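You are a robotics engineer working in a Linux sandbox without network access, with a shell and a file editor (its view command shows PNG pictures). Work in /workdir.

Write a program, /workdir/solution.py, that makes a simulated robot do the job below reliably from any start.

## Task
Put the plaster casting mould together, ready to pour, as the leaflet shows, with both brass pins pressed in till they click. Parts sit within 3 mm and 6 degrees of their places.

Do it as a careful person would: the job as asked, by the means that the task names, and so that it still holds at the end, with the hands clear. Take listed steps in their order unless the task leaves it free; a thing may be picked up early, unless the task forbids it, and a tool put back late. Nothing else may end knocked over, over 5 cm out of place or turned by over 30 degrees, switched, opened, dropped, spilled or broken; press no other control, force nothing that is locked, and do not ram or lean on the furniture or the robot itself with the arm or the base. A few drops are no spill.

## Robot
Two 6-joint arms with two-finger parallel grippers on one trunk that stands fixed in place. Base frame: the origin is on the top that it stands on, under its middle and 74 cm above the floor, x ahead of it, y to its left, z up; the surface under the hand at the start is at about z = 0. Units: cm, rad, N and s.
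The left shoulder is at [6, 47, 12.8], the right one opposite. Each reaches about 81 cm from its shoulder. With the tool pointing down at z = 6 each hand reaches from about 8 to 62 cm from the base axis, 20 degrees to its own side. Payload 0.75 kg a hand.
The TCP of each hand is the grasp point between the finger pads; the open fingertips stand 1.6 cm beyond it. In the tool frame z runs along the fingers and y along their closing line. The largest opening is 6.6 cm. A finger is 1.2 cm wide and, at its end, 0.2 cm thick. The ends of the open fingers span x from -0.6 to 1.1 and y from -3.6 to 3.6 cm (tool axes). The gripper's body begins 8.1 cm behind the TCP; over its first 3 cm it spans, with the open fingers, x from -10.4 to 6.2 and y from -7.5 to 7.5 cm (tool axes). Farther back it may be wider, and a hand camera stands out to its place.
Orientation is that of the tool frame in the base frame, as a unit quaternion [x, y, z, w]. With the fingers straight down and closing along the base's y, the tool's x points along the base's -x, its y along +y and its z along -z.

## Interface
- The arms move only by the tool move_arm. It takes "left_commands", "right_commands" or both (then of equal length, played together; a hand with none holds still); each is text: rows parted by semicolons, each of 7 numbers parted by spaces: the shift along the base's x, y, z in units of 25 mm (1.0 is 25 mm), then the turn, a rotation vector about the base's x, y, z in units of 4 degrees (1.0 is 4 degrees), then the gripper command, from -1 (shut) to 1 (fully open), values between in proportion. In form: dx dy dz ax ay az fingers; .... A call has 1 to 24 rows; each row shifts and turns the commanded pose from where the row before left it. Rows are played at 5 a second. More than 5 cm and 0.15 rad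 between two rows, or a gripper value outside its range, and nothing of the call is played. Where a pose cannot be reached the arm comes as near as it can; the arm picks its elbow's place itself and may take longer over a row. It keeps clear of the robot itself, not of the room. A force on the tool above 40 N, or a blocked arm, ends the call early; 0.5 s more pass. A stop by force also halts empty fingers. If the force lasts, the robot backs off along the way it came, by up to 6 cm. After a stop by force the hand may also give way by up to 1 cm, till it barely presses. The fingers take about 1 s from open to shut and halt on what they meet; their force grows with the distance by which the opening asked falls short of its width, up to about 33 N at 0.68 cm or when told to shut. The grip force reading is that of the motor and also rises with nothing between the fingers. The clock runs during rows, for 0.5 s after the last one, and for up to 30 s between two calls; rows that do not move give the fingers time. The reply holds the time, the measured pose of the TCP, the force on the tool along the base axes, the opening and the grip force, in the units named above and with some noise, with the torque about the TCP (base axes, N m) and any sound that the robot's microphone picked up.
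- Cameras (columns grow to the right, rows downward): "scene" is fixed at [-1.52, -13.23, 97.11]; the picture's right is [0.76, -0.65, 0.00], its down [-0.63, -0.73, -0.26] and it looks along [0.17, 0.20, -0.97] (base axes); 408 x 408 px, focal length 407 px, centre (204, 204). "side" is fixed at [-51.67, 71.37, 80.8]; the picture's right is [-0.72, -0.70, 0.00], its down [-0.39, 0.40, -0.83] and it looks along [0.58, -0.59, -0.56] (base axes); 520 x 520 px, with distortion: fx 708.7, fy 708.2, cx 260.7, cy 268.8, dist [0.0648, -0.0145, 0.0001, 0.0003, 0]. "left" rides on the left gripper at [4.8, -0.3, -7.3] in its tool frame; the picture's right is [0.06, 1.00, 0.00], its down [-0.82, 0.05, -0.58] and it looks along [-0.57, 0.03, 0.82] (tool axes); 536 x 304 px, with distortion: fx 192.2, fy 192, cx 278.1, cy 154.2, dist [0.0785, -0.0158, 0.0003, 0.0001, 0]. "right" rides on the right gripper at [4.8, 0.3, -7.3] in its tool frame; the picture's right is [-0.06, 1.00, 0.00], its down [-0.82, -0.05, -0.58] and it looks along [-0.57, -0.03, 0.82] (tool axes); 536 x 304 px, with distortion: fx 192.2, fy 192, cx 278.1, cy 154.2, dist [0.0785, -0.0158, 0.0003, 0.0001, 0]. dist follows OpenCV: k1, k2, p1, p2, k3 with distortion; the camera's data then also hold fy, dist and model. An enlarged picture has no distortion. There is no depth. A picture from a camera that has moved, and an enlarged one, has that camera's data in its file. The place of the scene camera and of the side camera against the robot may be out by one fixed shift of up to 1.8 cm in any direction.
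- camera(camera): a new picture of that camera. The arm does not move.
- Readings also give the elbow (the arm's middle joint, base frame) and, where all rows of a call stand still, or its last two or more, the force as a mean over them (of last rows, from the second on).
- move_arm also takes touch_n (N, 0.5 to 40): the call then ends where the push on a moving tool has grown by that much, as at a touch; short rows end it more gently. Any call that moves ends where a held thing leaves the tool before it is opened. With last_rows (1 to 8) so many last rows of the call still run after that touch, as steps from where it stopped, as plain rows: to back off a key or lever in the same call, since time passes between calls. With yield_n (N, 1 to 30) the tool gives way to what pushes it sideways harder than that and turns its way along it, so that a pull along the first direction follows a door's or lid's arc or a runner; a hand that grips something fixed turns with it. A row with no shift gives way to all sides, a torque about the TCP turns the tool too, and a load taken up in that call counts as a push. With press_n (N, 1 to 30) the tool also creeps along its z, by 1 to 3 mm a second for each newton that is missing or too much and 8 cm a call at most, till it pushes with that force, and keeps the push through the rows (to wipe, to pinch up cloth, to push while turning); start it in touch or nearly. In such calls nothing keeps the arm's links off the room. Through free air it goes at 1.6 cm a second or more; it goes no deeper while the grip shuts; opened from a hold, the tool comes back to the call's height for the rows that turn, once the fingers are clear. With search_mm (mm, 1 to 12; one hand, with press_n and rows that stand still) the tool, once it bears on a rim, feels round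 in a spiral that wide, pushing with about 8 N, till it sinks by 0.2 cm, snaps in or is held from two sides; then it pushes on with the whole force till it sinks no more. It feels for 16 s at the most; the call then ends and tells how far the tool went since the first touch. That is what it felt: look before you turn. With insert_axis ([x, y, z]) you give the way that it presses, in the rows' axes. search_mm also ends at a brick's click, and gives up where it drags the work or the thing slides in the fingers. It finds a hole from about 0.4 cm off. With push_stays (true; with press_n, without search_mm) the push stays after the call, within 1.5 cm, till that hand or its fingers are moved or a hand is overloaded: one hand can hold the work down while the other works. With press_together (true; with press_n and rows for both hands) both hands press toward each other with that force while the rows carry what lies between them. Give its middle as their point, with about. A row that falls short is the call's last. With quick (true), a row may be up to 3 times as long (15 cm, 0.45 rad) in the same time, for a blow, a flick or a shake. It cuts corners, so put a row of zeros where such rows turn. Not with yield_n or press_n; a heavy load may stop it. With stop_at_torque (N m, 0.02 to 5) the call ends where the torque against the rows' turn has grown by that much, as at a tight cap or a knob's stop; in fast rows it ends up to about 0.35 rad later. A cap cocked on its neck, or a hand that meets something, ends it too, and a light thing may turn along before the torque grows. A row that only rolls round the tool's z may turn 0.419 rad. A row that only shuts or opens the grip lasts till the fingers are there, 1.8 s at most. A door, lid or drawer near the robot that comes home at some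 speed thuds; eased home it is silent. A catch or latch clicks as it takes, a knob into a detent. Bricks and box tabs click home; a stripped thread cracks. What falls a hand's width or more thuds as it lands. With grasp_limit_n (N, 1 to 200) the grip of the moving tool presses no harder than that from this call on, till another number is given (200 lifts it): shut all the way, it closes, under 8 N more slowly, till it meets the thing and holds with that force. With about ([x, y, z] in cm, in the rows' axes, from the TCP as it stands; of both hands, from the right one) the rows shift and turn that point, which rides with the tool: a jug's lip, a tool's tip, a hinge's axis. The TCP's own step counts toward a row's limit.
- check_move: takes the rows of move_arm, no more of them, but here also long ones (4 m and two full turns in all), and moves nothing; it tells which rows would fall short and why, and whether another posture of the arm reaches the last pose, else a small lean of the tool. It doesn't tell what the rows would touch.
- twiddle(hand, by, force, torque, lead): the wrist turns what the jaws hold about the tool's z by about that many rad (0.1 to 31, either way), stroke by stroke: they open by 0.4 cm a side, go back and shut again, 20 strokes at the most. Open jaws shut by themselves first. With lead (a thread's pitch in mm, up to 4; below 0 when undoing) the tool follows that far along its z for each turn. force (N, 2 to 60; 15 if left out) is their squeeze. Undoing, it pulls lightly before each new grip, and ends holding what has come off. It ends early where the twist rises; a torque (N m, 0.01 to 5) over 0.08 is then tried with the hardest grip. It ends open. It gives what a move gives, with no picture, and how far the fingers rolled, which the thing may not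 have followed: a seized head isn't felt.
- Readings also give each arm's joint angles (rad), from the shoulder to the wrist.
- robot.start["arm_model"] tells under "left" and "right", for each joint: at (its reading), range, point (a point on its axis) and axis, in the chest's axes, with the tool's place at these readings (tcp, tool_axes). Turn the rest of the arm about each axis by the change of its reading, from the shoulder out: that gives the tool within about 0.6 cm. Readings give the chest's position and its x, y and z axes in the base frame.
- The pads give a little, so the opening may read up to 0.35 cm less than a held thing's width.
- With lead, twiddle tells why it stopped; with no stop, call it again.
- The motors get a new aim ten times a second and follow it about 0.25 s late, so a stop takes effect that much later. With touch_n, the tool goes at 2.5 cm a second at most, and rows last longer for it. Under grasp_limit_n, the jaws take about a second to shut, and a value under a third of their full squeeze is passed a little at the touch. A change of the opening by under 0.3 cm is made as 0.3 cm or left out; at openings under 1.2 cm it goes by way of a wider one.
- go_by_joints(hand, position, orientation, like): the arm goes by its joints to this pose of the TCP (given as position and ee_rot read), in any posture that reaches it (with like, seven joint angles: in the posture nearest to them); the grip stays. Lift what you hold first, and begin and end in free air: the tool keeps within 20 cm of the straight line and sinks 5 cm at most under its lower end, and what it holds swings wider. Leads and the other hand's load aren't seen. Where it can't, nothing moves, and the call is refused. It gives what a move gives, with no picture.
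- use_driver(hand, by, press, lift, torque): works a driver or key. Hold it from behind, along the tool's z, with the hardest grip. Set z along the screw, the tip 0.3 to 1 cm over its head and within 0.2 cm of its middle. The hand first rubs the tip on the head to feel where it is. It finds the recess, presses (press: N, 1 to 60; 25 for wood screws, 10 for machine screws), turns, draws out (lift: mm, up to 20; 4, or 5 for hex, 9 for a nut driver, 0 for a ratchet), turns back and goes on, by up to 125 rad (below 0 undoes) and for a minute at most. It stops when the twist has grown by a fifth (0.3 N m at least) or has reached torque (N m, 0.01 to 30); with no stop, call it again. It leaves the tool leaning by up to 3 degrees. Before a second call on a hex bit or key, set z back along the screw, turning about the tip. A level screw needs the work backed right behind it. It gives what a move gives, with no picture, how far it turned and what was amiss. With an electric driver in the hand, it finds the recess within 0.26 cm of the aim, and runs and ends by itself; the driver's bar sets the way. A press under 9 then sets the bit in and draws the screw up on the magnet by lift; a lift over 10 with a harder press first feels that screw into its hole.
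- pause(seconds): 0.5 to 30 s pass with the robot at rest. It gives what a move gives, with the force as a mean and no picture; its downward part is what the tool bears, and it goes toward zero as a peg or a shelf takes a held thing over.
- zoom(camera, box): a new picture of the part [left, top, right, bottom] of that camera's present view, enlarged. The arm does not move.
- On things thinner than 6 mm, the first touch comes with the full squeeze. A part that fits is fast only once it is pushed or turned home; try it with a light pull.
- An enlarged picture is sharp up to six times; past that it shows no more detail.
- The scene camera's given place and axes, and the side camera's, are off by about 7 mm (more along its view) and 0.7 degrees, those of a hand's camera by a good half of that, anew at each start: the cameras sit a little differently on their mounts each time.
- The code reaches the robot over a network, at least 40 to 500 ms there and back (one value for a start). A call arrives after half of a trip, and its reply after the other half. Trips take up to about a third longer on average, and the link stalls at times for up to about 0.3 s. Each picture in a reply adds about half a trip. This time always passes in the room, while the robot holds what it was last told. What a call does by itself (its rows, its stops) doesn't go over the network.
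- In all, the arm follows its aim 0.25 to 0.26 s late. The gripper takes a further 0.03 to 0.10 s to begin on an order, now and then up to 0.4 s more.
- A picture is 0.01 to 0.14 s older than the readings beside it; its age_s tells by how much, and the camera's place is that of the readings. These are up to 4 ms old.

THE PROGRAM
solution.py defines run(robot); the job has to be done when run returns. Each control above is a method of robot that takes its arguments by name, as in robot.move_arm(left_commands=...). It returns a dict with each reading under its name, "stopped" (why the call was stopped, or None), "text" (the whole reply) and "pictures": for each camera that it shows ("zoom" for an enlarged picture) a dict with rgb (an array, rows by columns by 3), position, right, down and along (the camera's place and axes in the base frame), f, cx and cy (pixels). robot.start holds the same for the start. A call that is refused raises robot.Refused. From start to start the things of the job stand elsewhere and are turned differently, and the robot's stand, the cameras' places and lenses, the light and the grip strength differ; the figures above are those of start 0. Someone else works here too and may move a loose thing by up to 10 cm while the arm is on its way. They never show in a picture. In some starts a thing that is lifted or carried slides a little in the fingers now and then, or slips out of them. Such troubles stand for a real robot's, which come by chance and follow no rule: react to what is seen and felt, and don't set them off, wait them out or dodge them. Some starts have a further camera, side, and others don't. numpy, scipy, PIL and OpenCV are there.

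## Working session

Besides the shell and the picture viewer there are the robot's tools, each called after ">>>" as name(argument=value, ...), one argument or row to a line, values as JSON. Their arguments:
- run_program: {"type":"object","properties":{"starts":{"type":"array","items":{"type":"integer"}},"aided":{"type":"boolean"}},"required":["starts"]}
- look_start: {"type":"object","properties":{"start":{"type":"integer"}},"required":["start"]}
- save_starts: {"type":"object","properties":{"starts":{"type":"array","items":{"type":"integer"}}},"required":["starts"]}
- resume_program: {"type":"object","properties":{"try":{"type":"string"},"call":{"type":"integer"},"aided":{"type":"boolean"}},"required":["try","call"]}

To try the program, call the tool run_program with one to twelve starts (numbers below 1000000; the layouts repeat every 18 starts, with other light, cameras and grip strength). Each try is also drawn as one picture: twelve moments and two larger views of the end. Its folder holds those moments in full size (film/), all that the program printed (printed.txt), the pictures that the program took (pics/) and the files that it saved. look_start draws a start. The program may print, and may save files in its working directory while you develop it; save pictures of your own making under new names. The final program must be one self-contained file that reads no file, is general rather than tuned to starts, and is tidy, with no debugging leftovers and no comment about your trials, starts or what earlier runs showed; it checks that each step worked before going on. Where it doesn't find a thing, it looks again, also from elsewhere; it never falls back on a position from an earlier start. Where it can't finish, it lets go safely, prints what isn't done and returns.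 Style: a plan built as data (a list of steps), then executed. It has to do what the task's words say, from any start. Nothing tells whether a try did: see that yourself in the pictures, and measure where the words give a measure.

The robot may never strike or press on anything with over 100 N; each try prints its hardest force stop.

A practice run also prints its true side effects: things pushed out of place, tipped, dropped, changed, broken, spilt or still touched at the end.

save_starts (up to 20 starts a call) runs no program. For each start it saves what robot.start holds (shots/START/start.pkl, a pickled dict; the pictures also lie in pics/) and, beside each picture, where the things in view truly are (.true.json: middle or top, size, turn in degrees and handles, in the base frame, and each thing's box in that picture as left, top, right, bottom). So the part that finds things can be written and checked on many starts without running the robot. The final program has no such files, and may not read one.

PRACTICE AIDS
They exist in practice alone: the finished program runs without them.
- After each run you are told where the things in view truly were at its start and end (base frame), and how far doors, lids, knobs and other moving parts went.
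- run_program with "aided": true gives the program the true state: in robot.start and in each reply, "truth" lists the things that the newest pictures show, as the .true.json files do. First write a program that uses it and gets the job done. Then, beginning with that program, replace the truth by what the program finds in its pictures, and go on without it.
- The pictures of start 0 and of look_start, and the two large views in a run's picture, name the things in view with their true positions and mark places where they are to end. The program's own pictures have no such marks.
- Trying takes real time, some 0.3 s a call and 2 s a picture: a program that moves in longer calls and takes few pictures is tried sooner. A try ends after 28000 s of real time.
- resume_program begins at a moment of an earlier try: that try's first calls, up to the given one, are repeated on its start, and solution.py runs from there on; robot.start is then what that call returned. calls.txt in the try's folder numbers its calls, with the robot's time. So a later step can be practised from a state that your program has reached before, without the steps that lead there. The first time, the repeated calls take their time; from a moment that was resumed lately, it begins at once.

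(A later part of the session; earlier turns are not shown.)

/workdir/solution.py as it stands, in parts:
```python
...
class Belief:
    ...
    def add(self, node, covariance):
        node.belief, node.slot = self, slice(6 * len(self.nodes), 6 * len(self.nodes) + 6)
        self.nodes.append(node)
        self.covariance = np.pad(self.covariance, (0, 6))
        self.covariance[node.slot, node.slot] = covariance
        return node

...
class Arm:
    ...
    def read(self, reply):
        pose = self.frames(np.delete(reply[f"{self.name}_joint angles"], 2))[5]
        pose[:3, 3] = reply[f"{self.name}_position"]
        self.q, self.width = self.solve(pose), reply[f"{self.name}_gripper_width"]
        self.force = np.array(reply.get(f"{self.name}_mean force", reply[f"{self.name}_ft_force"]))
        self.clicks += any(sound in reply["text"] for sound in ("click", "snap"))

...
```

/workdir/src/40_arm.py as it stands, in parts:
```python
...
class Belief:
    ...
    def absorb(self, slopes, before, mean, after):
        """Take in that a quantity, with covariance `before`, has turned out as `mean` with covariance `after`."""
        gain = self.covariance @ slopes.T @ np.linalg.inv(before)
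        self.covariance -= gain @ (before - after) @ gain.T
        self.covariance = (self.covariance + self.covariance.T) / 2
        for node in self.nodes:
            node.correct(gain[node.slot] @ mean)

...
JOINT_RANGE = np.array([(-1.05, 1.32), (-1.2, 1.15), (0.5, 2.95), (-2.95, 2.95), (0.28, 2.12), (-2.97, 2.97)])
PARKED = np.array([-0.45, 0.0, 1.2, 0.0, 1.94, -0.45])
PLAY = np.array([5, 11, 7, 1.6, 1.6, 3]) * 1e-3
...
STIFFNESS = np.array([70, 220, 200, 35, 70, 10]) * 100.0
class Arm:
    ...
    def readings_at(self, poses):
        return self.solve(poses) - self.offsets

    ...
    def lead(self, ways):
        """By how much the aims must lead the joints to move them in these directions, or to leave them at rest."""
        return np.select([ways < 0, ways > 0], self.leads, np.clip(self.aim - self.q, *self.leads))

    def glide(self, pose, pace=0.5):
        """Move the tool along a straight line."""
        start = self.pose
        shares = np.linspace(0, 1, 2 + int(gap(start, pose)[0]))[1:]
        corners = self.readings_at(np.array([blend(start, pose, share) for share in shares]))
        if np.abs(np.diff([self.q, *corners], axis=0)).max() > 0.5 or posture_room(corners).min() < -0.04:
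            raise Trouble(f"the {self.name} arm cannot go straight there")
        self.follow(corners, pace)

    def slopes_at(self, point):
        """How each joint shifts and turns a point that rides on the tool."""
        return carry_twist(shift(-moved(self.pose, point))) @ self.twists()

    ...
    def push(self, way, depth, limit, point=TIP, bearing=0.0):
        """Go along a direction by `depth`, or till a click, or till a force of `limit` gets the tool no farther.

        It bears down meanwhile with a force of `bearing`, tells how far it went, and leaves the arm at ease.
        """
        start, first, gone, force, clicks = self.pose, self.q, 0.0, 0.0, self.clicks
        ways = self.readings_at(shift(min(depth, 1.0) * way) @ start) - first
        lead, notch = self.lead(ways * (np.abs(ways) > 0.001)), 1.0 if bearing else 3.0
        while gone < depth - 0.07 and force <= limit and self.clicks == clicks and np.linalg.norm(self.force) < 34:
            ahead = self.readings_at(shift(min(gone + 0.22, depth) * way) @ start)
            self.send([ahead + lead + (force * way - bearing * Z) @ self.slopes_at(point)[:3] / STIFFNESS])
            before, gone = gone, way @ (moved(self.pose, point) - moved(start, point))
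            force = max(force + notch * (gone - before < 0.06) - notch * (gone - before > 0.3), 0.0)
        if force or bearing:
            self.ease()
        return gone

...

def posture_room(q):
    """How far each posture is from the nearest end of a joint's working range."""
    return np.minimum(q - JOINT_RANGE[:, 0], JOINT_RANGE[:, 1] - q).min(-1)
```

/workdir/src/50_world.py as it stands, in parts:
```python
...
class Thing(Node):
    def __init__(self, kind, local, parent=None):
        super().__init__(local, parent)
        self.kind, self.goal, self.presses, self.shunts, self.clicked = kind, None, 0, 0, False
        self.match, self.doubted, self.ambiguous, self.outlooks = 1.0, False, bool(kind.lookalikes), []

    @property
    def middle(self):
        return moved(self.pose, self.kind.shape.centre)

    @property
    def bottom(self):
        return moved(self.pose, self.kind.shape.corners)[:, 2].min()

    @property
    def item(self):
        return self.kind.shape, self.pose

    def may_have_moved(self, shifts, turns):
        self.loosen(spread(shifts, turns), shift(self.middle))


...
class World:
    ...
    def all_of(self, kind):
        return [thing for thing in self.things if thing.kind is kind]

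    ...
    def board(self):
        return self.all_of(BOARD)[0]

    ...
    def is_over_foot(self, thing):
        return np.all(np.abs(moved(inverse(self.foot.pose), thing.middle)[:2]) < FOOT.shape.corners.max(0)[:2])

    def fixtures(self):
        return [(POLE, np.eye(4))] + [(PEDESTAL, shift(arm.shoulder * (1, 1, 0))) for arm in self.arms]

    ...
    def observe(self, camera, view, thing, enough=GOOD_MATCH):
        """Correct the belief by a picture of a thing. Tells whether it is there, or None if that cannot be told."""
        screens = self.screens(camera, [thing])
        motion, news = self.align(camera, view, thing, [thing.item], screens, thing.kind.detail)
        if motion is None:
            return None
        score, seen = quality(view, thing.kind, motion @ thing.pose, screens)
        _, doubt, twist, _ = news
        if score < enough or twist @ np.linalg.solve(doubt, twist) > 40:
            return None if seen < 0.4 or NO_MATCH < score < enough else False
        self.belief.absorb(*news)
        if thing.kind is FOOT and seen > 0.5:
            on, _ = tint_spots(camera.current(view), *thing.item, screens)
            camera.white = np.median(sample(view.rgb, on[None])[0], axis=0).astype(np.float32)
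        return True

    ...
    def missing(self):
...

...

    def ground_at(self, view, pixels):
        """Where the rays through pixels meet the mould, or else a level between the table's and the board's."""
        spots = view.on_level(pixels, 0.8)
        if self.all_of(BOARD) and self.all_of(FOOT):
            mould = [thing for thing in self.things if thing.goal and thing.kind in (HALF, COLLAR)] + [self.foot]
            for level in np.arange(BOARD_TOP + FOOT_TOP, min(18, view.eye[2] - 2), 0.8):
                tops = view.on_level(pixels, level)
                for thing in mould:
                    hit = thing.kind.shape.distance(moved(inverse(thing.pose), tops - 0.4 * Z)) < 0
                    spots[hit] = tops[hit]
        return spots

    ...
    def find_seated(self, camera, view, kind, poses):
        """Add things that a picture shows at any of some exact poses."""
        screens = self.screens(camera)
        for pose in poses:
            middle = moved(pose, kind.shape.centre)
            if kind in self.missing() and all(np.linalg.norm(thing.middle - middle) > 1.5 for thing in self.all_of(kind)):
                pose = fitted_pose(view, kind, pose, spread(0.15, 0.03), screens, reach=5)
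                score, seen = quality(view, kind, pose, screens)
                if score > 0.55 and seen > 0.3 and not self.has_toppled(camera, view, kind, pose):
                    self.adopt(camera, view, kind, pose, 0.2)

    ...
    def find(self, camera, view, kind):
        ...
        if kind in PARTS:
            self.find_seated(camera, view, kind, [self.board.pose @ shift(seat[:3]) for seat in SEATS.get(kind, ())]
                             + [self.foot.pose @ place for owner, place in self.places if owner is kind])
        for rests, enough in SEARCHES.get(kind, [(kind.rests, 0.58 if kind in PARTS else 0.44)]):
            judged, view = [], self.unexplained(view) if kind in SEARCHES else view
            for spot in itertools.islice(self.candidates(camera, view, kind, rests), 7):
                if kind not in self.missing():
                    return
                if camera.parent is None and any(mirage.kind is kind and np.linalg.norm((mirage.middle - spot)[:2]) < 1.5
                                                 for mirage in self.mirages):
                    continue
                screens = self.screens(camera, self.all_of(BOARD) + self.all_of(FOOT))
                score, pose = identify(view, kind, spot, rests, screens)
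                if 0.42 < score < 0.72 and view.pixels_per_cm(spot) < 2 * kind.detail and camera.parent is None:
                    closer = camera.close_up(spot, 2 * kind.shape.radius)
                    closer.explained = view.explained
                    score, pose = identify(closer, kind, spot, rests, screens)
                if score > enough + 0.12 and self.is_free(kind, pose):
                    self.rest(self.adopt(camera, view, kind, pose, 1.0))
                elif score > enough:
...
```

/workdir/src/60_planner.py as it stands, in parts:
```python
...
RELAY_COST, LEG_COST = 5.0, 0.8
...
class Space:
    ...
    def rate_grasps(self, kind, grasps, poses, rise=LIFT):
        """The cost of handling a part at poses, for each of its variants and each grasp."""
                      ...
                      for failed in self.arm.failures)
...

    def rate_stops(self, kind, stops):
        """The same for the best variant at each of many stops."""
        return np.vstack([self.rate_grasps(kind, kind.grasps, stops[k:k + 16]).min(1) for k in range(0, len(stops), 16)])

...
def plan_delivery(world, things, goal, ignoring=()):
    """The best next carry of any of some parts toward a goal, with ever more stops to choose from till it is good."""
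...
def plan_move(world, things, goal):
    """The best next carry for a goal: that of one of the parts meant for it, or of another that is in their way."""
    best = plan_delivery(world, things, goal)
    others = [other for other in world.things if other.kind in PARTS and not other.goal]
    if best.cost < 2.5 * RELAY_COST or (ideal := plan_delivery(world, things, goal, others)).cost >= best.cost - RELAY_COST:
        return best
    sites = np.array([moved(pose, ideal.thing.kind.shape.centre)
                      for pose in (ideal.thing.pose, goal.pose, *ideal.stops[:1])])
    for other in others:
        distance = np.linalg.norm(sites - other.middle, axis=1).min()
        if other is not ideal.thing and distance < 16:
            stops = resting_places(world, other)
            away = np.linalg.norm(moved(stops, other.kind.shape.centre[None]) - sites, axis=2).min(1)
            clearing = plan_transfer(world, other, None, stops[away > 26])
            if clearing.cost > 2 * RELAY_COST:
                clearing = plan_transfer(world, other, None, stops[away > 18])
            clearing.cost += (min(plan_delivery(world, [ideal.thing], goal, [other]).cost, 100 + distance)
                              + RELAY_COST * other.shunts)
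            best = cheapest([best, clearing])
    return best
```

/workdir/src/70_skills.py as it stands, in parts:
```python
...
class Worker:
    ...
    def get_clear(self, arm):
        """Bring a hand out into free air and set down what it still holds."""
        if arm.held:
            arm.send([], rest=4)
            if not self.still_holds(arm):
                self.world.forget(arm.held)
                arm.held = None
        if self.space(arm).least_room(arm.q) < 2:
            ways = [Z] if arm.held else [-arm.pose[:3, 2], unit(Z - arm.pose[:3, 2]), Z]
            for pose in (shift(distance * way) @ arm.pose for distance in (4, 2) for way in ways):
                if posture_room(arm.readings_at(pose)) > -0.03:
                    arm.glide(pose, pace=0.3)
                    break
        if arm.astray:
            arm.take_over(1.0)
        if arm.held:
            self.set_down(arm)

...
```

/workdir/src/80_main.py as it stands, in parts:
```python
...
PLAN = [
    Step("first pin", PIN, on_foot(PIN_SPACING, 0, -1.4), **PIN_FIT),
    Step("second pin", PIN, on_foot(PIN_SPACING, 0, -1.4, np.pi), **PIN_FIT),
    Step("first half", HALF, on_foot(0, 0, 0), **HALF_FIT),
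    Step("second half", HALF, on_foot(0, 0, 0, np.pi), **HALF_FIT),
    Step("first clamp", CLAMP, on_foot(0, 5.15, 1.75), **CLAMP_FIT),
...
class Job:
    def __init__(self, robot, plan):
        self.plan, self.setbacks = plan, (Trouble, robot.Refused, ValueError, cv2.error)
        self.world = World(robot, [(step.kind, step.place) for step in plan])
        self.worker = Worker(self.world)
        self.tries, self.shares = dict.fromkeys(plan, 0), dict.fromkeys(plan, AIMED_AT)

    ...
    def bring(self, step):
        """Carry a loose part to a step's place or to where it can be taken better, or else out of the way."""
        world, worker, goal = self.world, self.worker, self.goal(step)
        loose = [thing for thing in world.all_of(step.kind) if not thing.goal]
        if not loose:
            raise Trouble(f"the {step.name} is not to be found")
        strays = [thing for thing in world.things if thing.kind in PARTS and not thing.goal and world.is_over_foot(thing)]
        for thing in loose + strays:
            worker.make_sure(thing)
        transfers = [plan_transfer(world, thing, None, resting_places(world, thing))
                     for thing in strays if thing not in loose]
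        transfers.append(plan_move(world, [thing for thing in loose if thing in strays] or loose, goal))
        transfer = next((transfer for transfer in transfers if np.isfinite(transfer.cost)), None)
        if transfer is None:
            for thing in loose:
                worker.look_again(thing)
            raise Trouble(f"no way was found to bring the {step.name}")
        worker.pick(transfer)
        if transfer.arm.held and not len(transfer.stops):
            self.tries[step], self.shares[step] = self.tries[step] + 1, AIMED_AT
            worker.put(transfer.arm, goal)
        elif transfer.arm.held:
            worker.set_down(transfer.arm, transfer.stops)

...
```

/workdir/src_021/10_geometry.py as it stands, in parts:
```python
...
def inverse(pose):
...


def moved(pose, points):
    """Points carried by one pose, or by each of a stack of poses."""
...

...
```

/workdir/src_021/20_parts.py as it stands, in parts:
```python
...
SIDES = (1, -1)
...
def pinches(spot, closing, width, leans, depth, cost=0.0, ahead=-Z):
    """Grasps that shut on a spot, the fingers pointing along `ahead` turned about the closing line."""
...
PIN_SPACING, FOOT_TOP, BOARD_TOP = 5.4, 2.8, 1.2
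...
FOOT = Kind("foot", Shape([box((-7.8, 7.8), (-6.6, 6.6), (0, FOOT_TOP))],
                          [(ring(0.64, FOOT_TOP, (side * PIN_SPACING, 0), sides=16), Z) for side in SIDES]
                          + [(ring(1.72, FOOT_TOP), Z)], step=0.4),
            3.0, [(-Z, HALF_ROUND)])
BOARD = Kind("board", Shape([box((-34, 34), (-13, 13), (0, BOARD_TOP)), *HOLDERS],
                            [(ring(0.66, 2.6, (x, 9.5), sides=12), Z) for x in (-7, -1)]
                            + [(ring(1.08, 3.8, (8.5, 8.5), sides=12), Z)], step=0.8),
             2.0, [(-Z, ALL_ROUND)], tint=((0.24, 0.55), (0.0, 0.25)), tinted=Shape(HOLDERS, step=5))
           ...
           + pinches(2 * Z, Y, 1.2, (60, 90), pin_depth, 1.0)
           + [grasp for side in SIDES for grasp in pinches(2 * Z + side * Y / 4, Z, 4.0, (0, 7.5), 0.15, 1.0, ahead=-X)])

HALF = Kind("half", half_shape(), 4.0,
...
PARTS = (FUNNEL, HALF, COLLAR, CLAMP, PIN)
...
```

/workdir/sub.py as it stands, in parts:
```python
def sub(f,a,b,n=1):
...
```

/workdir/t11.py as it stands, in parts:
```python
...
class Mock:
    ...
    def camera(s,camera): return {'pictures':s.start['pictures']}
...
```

View /workdir/w/m0.png

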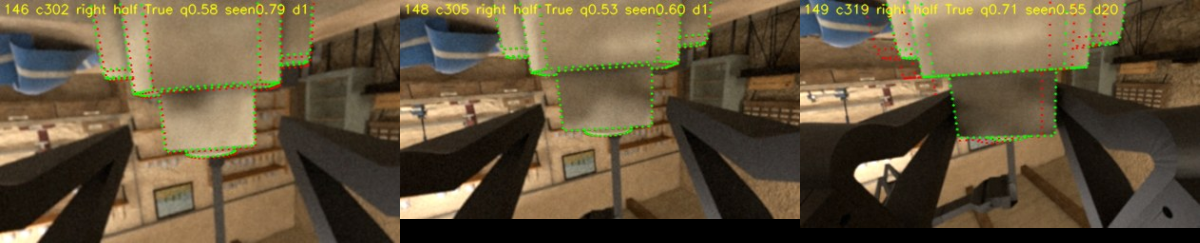

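```bash
cd /workdir && cat sub.py; cat > e1.py <<'EOF'
from sub import *
sub('40_','''        lead, notch = self.lead(ways * (np.abs(ways) > 0.001)), 1.0 if bearing else 3.0
''','''        lead, slopes = self.lead(ways * (np.abs(ways) > 0.001)), self.slopes_at(point)[:3]
        notch = np.clip(0.25 / np.linalg.norm(slopes @ (way @ slopes / STIFFNESS)), limit / 11, 3.0)
''')
sub('40_','''(force * way - bearing * Z) @ self.slopes_at(point)[:3] / STIFFNESS])''','''(force * way - bearing * Z) @ slopes / STIFFNESS])''')
sub('40_','''PARKED =''','''JOINT_ENDS = np.array([(-1.1, 1.36), (-1.25, 1.19), (0.34, 3.0), (-3.0, 3.0), (0.18, 2.16), (-3.01, 3.01)])
PARKED =''')
sub('40_','''or posture_room(corners).min() < -0.04:
''','''or posture_room(corners, JOINT_ENDS).min() < 0:
            self.barred.append(self.q)
''')
sub('40_','''def posture_room(q):
    """How far each posture is from the nearest end of a joint's working range."""
    return np.minimum(q - JOINT_RANGE[:, 0], JOINT_RANGE[:, 1] - q).min(-1)''','''def posture_room(q, ranges=JOINT_RANGE):
    """How far each posture is from the nearest end of a joint's range: by default, of the range that is planned in."""
    return np.minimum(q - ranges[:, 0], ranges[:, 1] - q).min(-1)''')
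sub('70_','''if posture_room(arm.readings_at(pose)) > -0.03:''','''if posture_room(arm.readings_at(pose), JOINT_ENDS) > 0.01:''')
sub('50_','''        self.belief.absorb(*news)
        if thing.kind is FOOT and''','''        if self.is_calibrated and thing.kind in PARTS and not thing.parent and self.is_sunk(thing, motion):
            return False
        self.belief.absorb(*news)
        if thing.kind is FOOT and''')
sub('50_','''    def fixtures(self):''','''    def is_sunk(self, thing, motion):
        """Whether a motion would take a thing well into the board or the table."""
        corners = moved(inverse(self.board.pose) @ motion @ thing.pose, thing.kind.shape.corners)
        over_board = np.all(np.abs(corners[:, :2]) < BOARD.shape.corners.max(0)[:2] - 1, axis=1)
        return np.min(corners[:, 2] - BOARD_TOP * over_board) < -1.0

    def fixtures(self):''')
EOF
python3 e1.py; grep -h "funnel \(True\|False\|None\)" runs/02[01]*/log.txt | grep " left \| right " | awk '{for(i=1;i<=NF;i++) if($i ~ /^q/) q=substr($i,2); else if ($i ~ /^seen/) s=substr($i,5); if (s>0.6) printf "%.1f\n", q}' | sort | uniq -c; grep -A3 "> pick T(funnel" runs/02[01]*/log.txt | head -0; for f in runs/02[01]*/log.txt; do awk '/> pick T\(funnel/{p=1} p&&/(left|right) funnel/{print $6,$7,$8; p=0}' $f; done | sort | tr '\n' ';'
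```

```text
def sub(f,a,b,n=1):
    f='/workdir/'+f if '/' in f or f.endswith('.py') else [x for x in __import__('glob').glob('/workdir/src/*.py') if f in x][0]
    s=open(f).read(); assert a in s,(f,a); open(f,'w').write(s.replace(a,b) if n==0 else s.replace(a,b,n))
def between(f,a,b,new):
    f=[x for x in __import__('glob').glob('/workdir/src/*.py') if f in x][0]
    s=open(f).read(); i=s.index(a); j=s.index(b,i) if b else len(s); open(f,'w').write(s[:i]+new+s[j:])
      2 0.5
      2 0.6
     37 0.7
    207 0.8
     75 0.9
True q0.73 seen1.00;True q0.76 seen1.00;True q0.78 seen1.00;True q0.79 seen1.00;True q0.81 seen1.00;True q0.81 seen1.00;True q0.82 seen0.90;True q0.82 seen1.00;True q0.82 seen1.00;True q0.82 seen1.00;True q0.82 seen1.00;True q0.83 seen1.00;True q0.83 seen1.00;True q0.84 seen1.00;True q0.84 seen1.00;True q0.85 seen0.92;True q0.85 seen1.00;True q0.86 seen1.00;True q0.88 seen1.00;True q0.89 seen1.00;True q0.90 seen1.00;True q0.90 seen1.00;True q0.91 seen1.00;
```

```bash
cd /workdir && cat src/10_geometry.py; cat build.sh; sh build.sh final; awk 'length>120{print FILENAME": "FNR": "length}' src/*.py; python3 - <<'EOF'
import ast,re,collections
s=open('solution.py').read(); t=ast.parse(s)
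names=set()
for n in ast.walk(t):
    if isinstance(n,(ast.FunctionDef,ast.ClassDef)): names.add(n.name)
    if isinstance(n,ast.Name) and isinstance(n.ctx,ast.Store): names.add(n.id)
    if isinstance(n,ast.Attribute) and isinstance(n.ctx,ast.Store): names.add(n.attr)
    if isinstance(n,ast.arg): names.add(n.arg)
    if isinstance(n,ast.alias): names.add((n.asname or n.name))
print([n for n in names if len(re.findall(r'\b'+re.escape(n)+r'\b',s))<2])
for f in ast.walk(t):
    if isinstance(f,ast.FunctionDef):
        loads={n.id for n in ast.walk(f) if isinstance(n,ast.Name) and isinstance(n.ctx,ast.Load)}
        st={n.id for n in ast.walk(f) if isinstance(n,ast.Name) and isinstance(n.ctx,ast.Store)}|{a.arg for a in f.args.args}
        u=st-loads-{'_','self','cls'}
        if u: print(f.name,u)
EOF
```

```text
import itertools
from contextlib import contextmanager
from dataclasses import dataclass, field

import cv2
import numpy as np
from scipy.sparse.csgraph import dijkstra
from scipy.spatial import ConvexHull
from scipy.spatial.transform import Rotation

cv2.setNumThreads(1)


# ------------------------------------------------------------------ frames

X, Y, Z = np.eye(3)
DEG = np.pi / 180


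def unit(v):
    v = np.asarray(v, float)
    return v / np.maximum(np.linalg.norm(v, axis=-1, keepdims=True), 1e-12)


def frame(rot=None, at=(0, 0, 0)):
    """A 4 x 4 pose from a rotation matrix and a position."""
    pose = np.eye(4)
    if rot is not None:
        pose[:3, :3] = rot
    pose[:3, 3] = at
    return pose


def shift(*v):
    return frame(at=np.ravel(v))


def turn(rotvec, about=(0, 0, 0)):
    """The rigid motion that turns by a rotation vector about a point."""
    rot = cv2.Rodrigues(np.array(rotvec, float))[0]
    return frame(rot, np.asarray(about) - rot @ about)


def inverse(pose):
    rot = np.swapaxes(pose[..., :3, :3], -1, -2)
    out = np.array(pose)
    out[..., :3, :3] = rot
    out[..., :3, 3] = -(rot @ pose[..., :3, 3:])[..., 0]
    return out


def moved(pose, points):
    """Points carried by one pose, or by each of a stack of poses."""
    points = np.asarray(points, float)
    if pose.ndim == 2:
        return points @ pose[:3, :3].T + pose[:3, 3]
    return points @ np.swapaxes(pose[..., :3, :3], -1, -2) + pose[..., None, :3, 3]


def rotvec_of(pose):
    return Rotation.from_matrix(pose[..., :3, :3]).as_rotvec()


def angle_between(a, b):
    return np.arccos(np.clip(np.sum(unit(a) * unit(b), -1), -1, 1))


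def swing(a, b):
    """The smallest rotation vector that takes direction a to direction b."""
    axis = np.cross(a, b)
    if np.linalg.norm(axis) < 1e-9:
        axis = np.cross(a, X if abs(unit(a)[0]) < 0.9 else Y)
    return unit(axis) * angle_between(a, b)


def gap(a, b):
    """Distance and angle between two poses."""
    return np.linalg.norm(a[:3, 3] - b[:3, 3]), np.linalg.norm(rotvec_of(inverse(a) @ b))


def blend(a, b, share):
    pose = turn(share * rotvec_of(b @ inverse(a)), a[:3, 3]) @ a
    pose[:3, 3] += share * (b[:3, 3] - a[:3, 3])
    return pose


def grid(*axes):
    return np.stack(np.meshgrid(*axes, indexing="ij"), -1).reshape(-1, len(axes))


# ------------------------------------------------------------------ shapes

def box(x, y, z):
    return grid(x, y, z).astype(float)


def prism(outline, z):
    return np.array([(*p, h) for p in outline for h in z], float)


def ring(radius, z, centre=(0, 0), sides=32, arc=(0, 2 * np.pi)):
    a = np.linspace(*arc, sides + 1)
    return np.c_[centre[0] + radius * np.cos(a), centre[1] + radius * np.sin(a), np.full(sides + 1, z)]


def lathe(profile, **how):
    return np.vstack([ring(radius, z, **how) for radius, z in profile])


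def along_line(a, b, step):
    n = max(1, round(np.linalg.norm(b - a) / step))
    return a + np.outer((np.arange(n) + 0.5) / n, b - a)


class Shape:
    """A union of convex solids, with sample points on the edges that a camera can see.

    `lines` are further edges (rims of holes), each a polyline with the normal of the face
    that it lies in; `hollow` tells which edge points of the solids are cut away; lines that lie
    deep inside show through the `mouth`, a level circle given by its radius and height.
    """

    def __init__(self, solids, lines=(), hollow=None, mouth=None, step=0.3):
        hulls = [ConvexHull(np.unique(np.round(s, 6), axis=0)) for s in solids]
        self.solids = [h.points[h.vertices] for h in hulls]
        self.planes = [h.equations[np.unique(np.round(h.equations, 4) + 0.0, axis=0, return_index=True)[1]]
                       for h in hulls]
        self.corners = np.vstack(self.solids)
        self.centre = (self.corners.min(0) + self.corners.max(0)) / 2
        self.radius = np.linalg.norm(self.corners - self.centre, axis=1).max()
        rows = np.vstack([self._edge_samples(hull, k, step) for k, hull in enumerate(hulls)])
        if hollow:
            rows = rows[~hollow(rows[:, :3])]
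        for line, normal in lines:
            for a, b in zip(line[:-1], line[1:]):
                rows = np.vstack([rows, self._samples(a, b, normal, normal, True, step)])
        self.points, self.tangents, self.left, self.right = np.split(rows[:, :12], 4, axis=1)
        self.sharp, self.lengths = rows[:, 12] > 0, rows[:, 13]
        self.mouth, self.sunk = mouth, self.distance(self.points) < -0.2
        dice = np.random.default_rng(0)
        shares = np.array([h.volume for h in hulls]) / sum(h.volume for h in hulls)
        self.inner = np.vstack([dice.dirichlet(np.full(len(s), 3 / len(s)), int(60 * share) + 1) @ s
                                for s, share in zip(self.solids, shares)])
        cloud = dice.uniform(self.corners.min(0) - 1, self.corners.max(0) + 1, (4000, 3))
        self.outer = cloud[np.abs(self.distance(cloud) - 0.5) < 0.2][:200]

    @staticmethod
    def _samples(a, b, left, right, sharp, step):
        points = along_line(a, b, step)
        rest = np.r_[unit(b - a), left, right, sharp, np.linalg.norm(b - a) / len(points)]
        return np.c_[points, np.tile(rest, (len(points), 1))]

    def _edge_samples(self, hull, index, step):
        rows = []
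        for i, j in ((i, j) for i, near in enumerate(hull.neighbors) for j in near if j > i):
            left, right = hull.equations[[i, j], :3]
            if left @ right < 0.9999:
                a, b = hull.points[np.intersect1d(hull.simplices[i], hull.simplices[j])]
                rows.append(self._samples(a, b, left, right, left @ right < 0.93, step))
        rows = np.vstack(rows)
        others = self.planes[:index] + self.planes[index + 1:]
        if not others:
            return rows
        points, left, right = rows[:, :3], rows[:, 6:9].copy(), rows[:, 9:12].copy()
        faces = []
        for own, other in ((left, right), (right, left)):
            outward = unit(other - own * np.sum(own * other, 1, keepdims=True)) * 0.03
            bare = self.distance(points - outward + 0.003 * own, others) > 0
            crease = self.distance(points + outward + 0.003 * own, others) < 0
            flush = self.distance(points + outward - 0.003 * own, others) < 0
            faces.append((bare, bare & (crease | ~flush)))
        (bare_left, edge_left), (bare_right, edge_right) = faces
        rows[~bare_left, 6:9], rows[~bare_right, 9:12] = right[~bare_left], left[~bare_right]
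        return rows[edge_left | edge_right]

    def distance(self, points, planes=None):
        """Signed distance to the surface (a lower bound outside), in the shape's own frame."""
        return np.min([(p[:, :3] @ points.T + p[:, 3:]).max(0) for p in planes or self.planes], axis=0)

    def hides(self, eye, points, slack=0.05, grow=0.0):
        """Which points lie behind the shape for an eye, both in the shape's own frame."""
        rays = points - eye
        end = 1 - slack / np.linalg.norm(rays, axis=1)
        hidden = np.zeros(len(points), bool)
        for planes in self.planes:
            rate = planes[:, :3] @ rays.T
            with np.errstate(divide="ignore", invalid="ignore"):
                t = (grow - 0.004 - planes[:, :3] @ eye - planes[:, 3])[:, None] / rate
            enter = np.where(rate < 0, t, 0).max(0)
            hidden |= (enter < np.where(rate >= 0, t, np.inf).min(0)) & (enter < end)
        return hidden

    def visible(self, eye):
        """Indices of the edge samples that an eye sees."""
        rays = eye - self.points
        left, right = np.sum(self.left * rays, 1) > 0, np.sum(self.right * rays, 1) > 0
        index = np.flatnonzero(np.where(self.sharp, left | right, left != right))
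        if len(self.planes) > 1:
            index = index[~self.hides(eye, self.points[index])]
        if self.mouth and eye[2] > self.mouth[1]:
            crossings = self.points + rays * (self.mouth[1] - self.points[:, 2:]) / rays[:, 2:]
            index = np.r_[index, np.flatnonzero(self.sunk & (np.hypot(*crossings.T[:2]) < self.mouth[0]))]
        return index
#!/bin/sh
cd /workdir; cat src/*.py > solution.py
[ "$1" = final ] || cat devlog.py >> solution.py
[ "$1" = faults ] && cat faults.py >> solution.py
python3 -c "import ast;ast.parse(open('solution.py').read())"
src/20_parts.py: 132: 121
src/50_world.py: 422: 122
src/50_world.py: 456: 121
src/60_planner.py: 109: 121
src/60_planner.py: 257: 124
src/80_main.py: 94: 122
['__post_init__']
```

```bash
cd /workdir && cat > e1.py <<'EOF'
from sub import *
sub('10_','import itertools\n','''"""Put the plaster casting mould together: pins, halves, clamps, collar and funnel, in the leaflet's order.

The job is the list PLAN at the end of this file. To carry it out, the program lays models of the things over the
cameras' pictures, and keeps one estimate of where they are and of how far its arms and cameras are off. It picks an
arm and a grasp for each part, brings it over its place by sight, lowers it by feel and looks at how it sits. After any
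trouble it frees its hands, finds all things anew and goes on with the first step that is not done.
"""
import itertools
''')
sub('20_','''           + [grasp for side in SIDES for grasp in pinches(2 * Z + side * Y / 4, Z, 4.0, (0, 7.5), 0.15, 1.0, ahead=-X)])''',
'''           + [grasp for side in SIDES
              for grasp in pinches(2 * Z + side * Y / 4, Z, 4.0, (0, 7.5), 0.15, 1.0, ahead=-X)])''')
sub('50_','''            if kind in self.missing() and all(np.linalg.norm(thing.middle - middle) > 1.5 for thing in self.all_of(kind)):
''','''            taken = any(np.linalg.norm(thing.middle - middle) < 1.5 for thing in self.all_of(kind))
            if kind in self.missing() and not taken:
''')
sub('50_','''                if camera.parent is None and any(mirage.kind is kind and np.linalg.norm((mirage.middle - spot)[:2]) < 1.5
                                                 for mirage in self.mirages):
                    continue
''','''                if camera.parent is None and self.is_mirage(kind, spot):
                    continue
''')
sub('50_','''    def ground_at(self''','''    def is_mirage(self, kind, spot):
        """Whether the fixed cameras have shown a thing at a spot before, and a hand has not borne it out."""
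        return any(thing.kind is kind and np.linalg.norm((thing.middle - spot)[:2]) < 1.5 for thing in self.mirages)

    def ground_at(self''')
sub('60_','''        return np.vstack([self.rate_grasps(kind, kind.grasps, stops[k:k + 16]).min(1) for k in range(0, len(stops), 16)])''',
'''        batches = [stops[k:k + 16] for k in range(0, len(stops), 16)]
        return np.vstack([self.rate_grasps(kind, kind.grasps, batch).min(1) for batch in batches])''')
sub('60_','''    if best.cost < 2.5 * RELAY_COST or (ideal := plan_delivery(world, things, goal, others)).cost >= best.cost - RELAY_COST:
        return best
''','''    ideal = best if best.cost < 2.5 * RELAY_COST else plan_delivery(world, things, goal, others)
    if ideal.cost >= best.cost - RELAY_COST:
        return best
''')
sub('80_','''        strays = [thing for thing in world.things if thing.kind in PARTS and not thing.goal and world.is_over_foot(thing)]
''','''        strays = [thing for thing in world.loose_parts() if world.is_over_foot(thing)]
''')
sub('80_','''        loose = [thing for thing in world.all_of(step.kind) if not thing.goal]
''','''        loose = [thing for thing in world.loose_parts() if thing.kind is step.kind]
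''')
sub('60_','''    others = [other for other in world.things if other.kind in PARTS and not other.goal]
''','''    others = world.loose_parts()
''')
sub('50_','''    @property
    def foot(self):''','''    def loose_parts(self):
        return [thing for thing in self.things if thing.kind in PARTS and not thing.goal]

    @property
    def foot(self):''')
sub('80_','(Trouble, robot.Refused, ValueError, cv2.error)','(Trouble, robot.Refused, ValueError, LookupError, cv2.error)')
EOF
python3 e1.py; sh build.sh; awk 'length>120{print FILENAME": "FNR": "length}' src/*.py; cat p2.sh; time sh p2.sh sim.py brief seed=1 | tail -22
```

```text
(OMP_NUM_THREADS=1 OPENBLAS_NUM_THREADS=1 python3 "$@" 25 12 13 17 18 19 > w/a.txt 2>&1 & OMP_NUM_THREADS=1 OPENBLAS_NUM_THREADS=1 python3 "$@" 22 24 27 28 29 34 > w/b.txt 2>&1; wait); cat w/a.txt w/b.txt
25 (7) s1 15s cl:r90w2c8.0 n=10
12 (12) s1 20s n=11
13 (13) s1 16s n=10
17 (17) s1 13s n=10
18 (0) s1 14s cl:l32w3c7.7 n=8
19 (1) s1 23s n=11
22 (4) s1 23s cl:l90w2c7.9 n=11
24 (6) s1 75s ha:l40w3c21.4> ha:r60w5c10.0 cl:r105w3c20.2> n=14
27 (9) s1 20s n=11
28 (10) s1 22s n=11
29 (11) s1 28s cl:l32w3c7.7 n=11
34 (16) s1 10s n=8
real	2m58.548s
user	4m31.381s
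sys	0m3.768s
```

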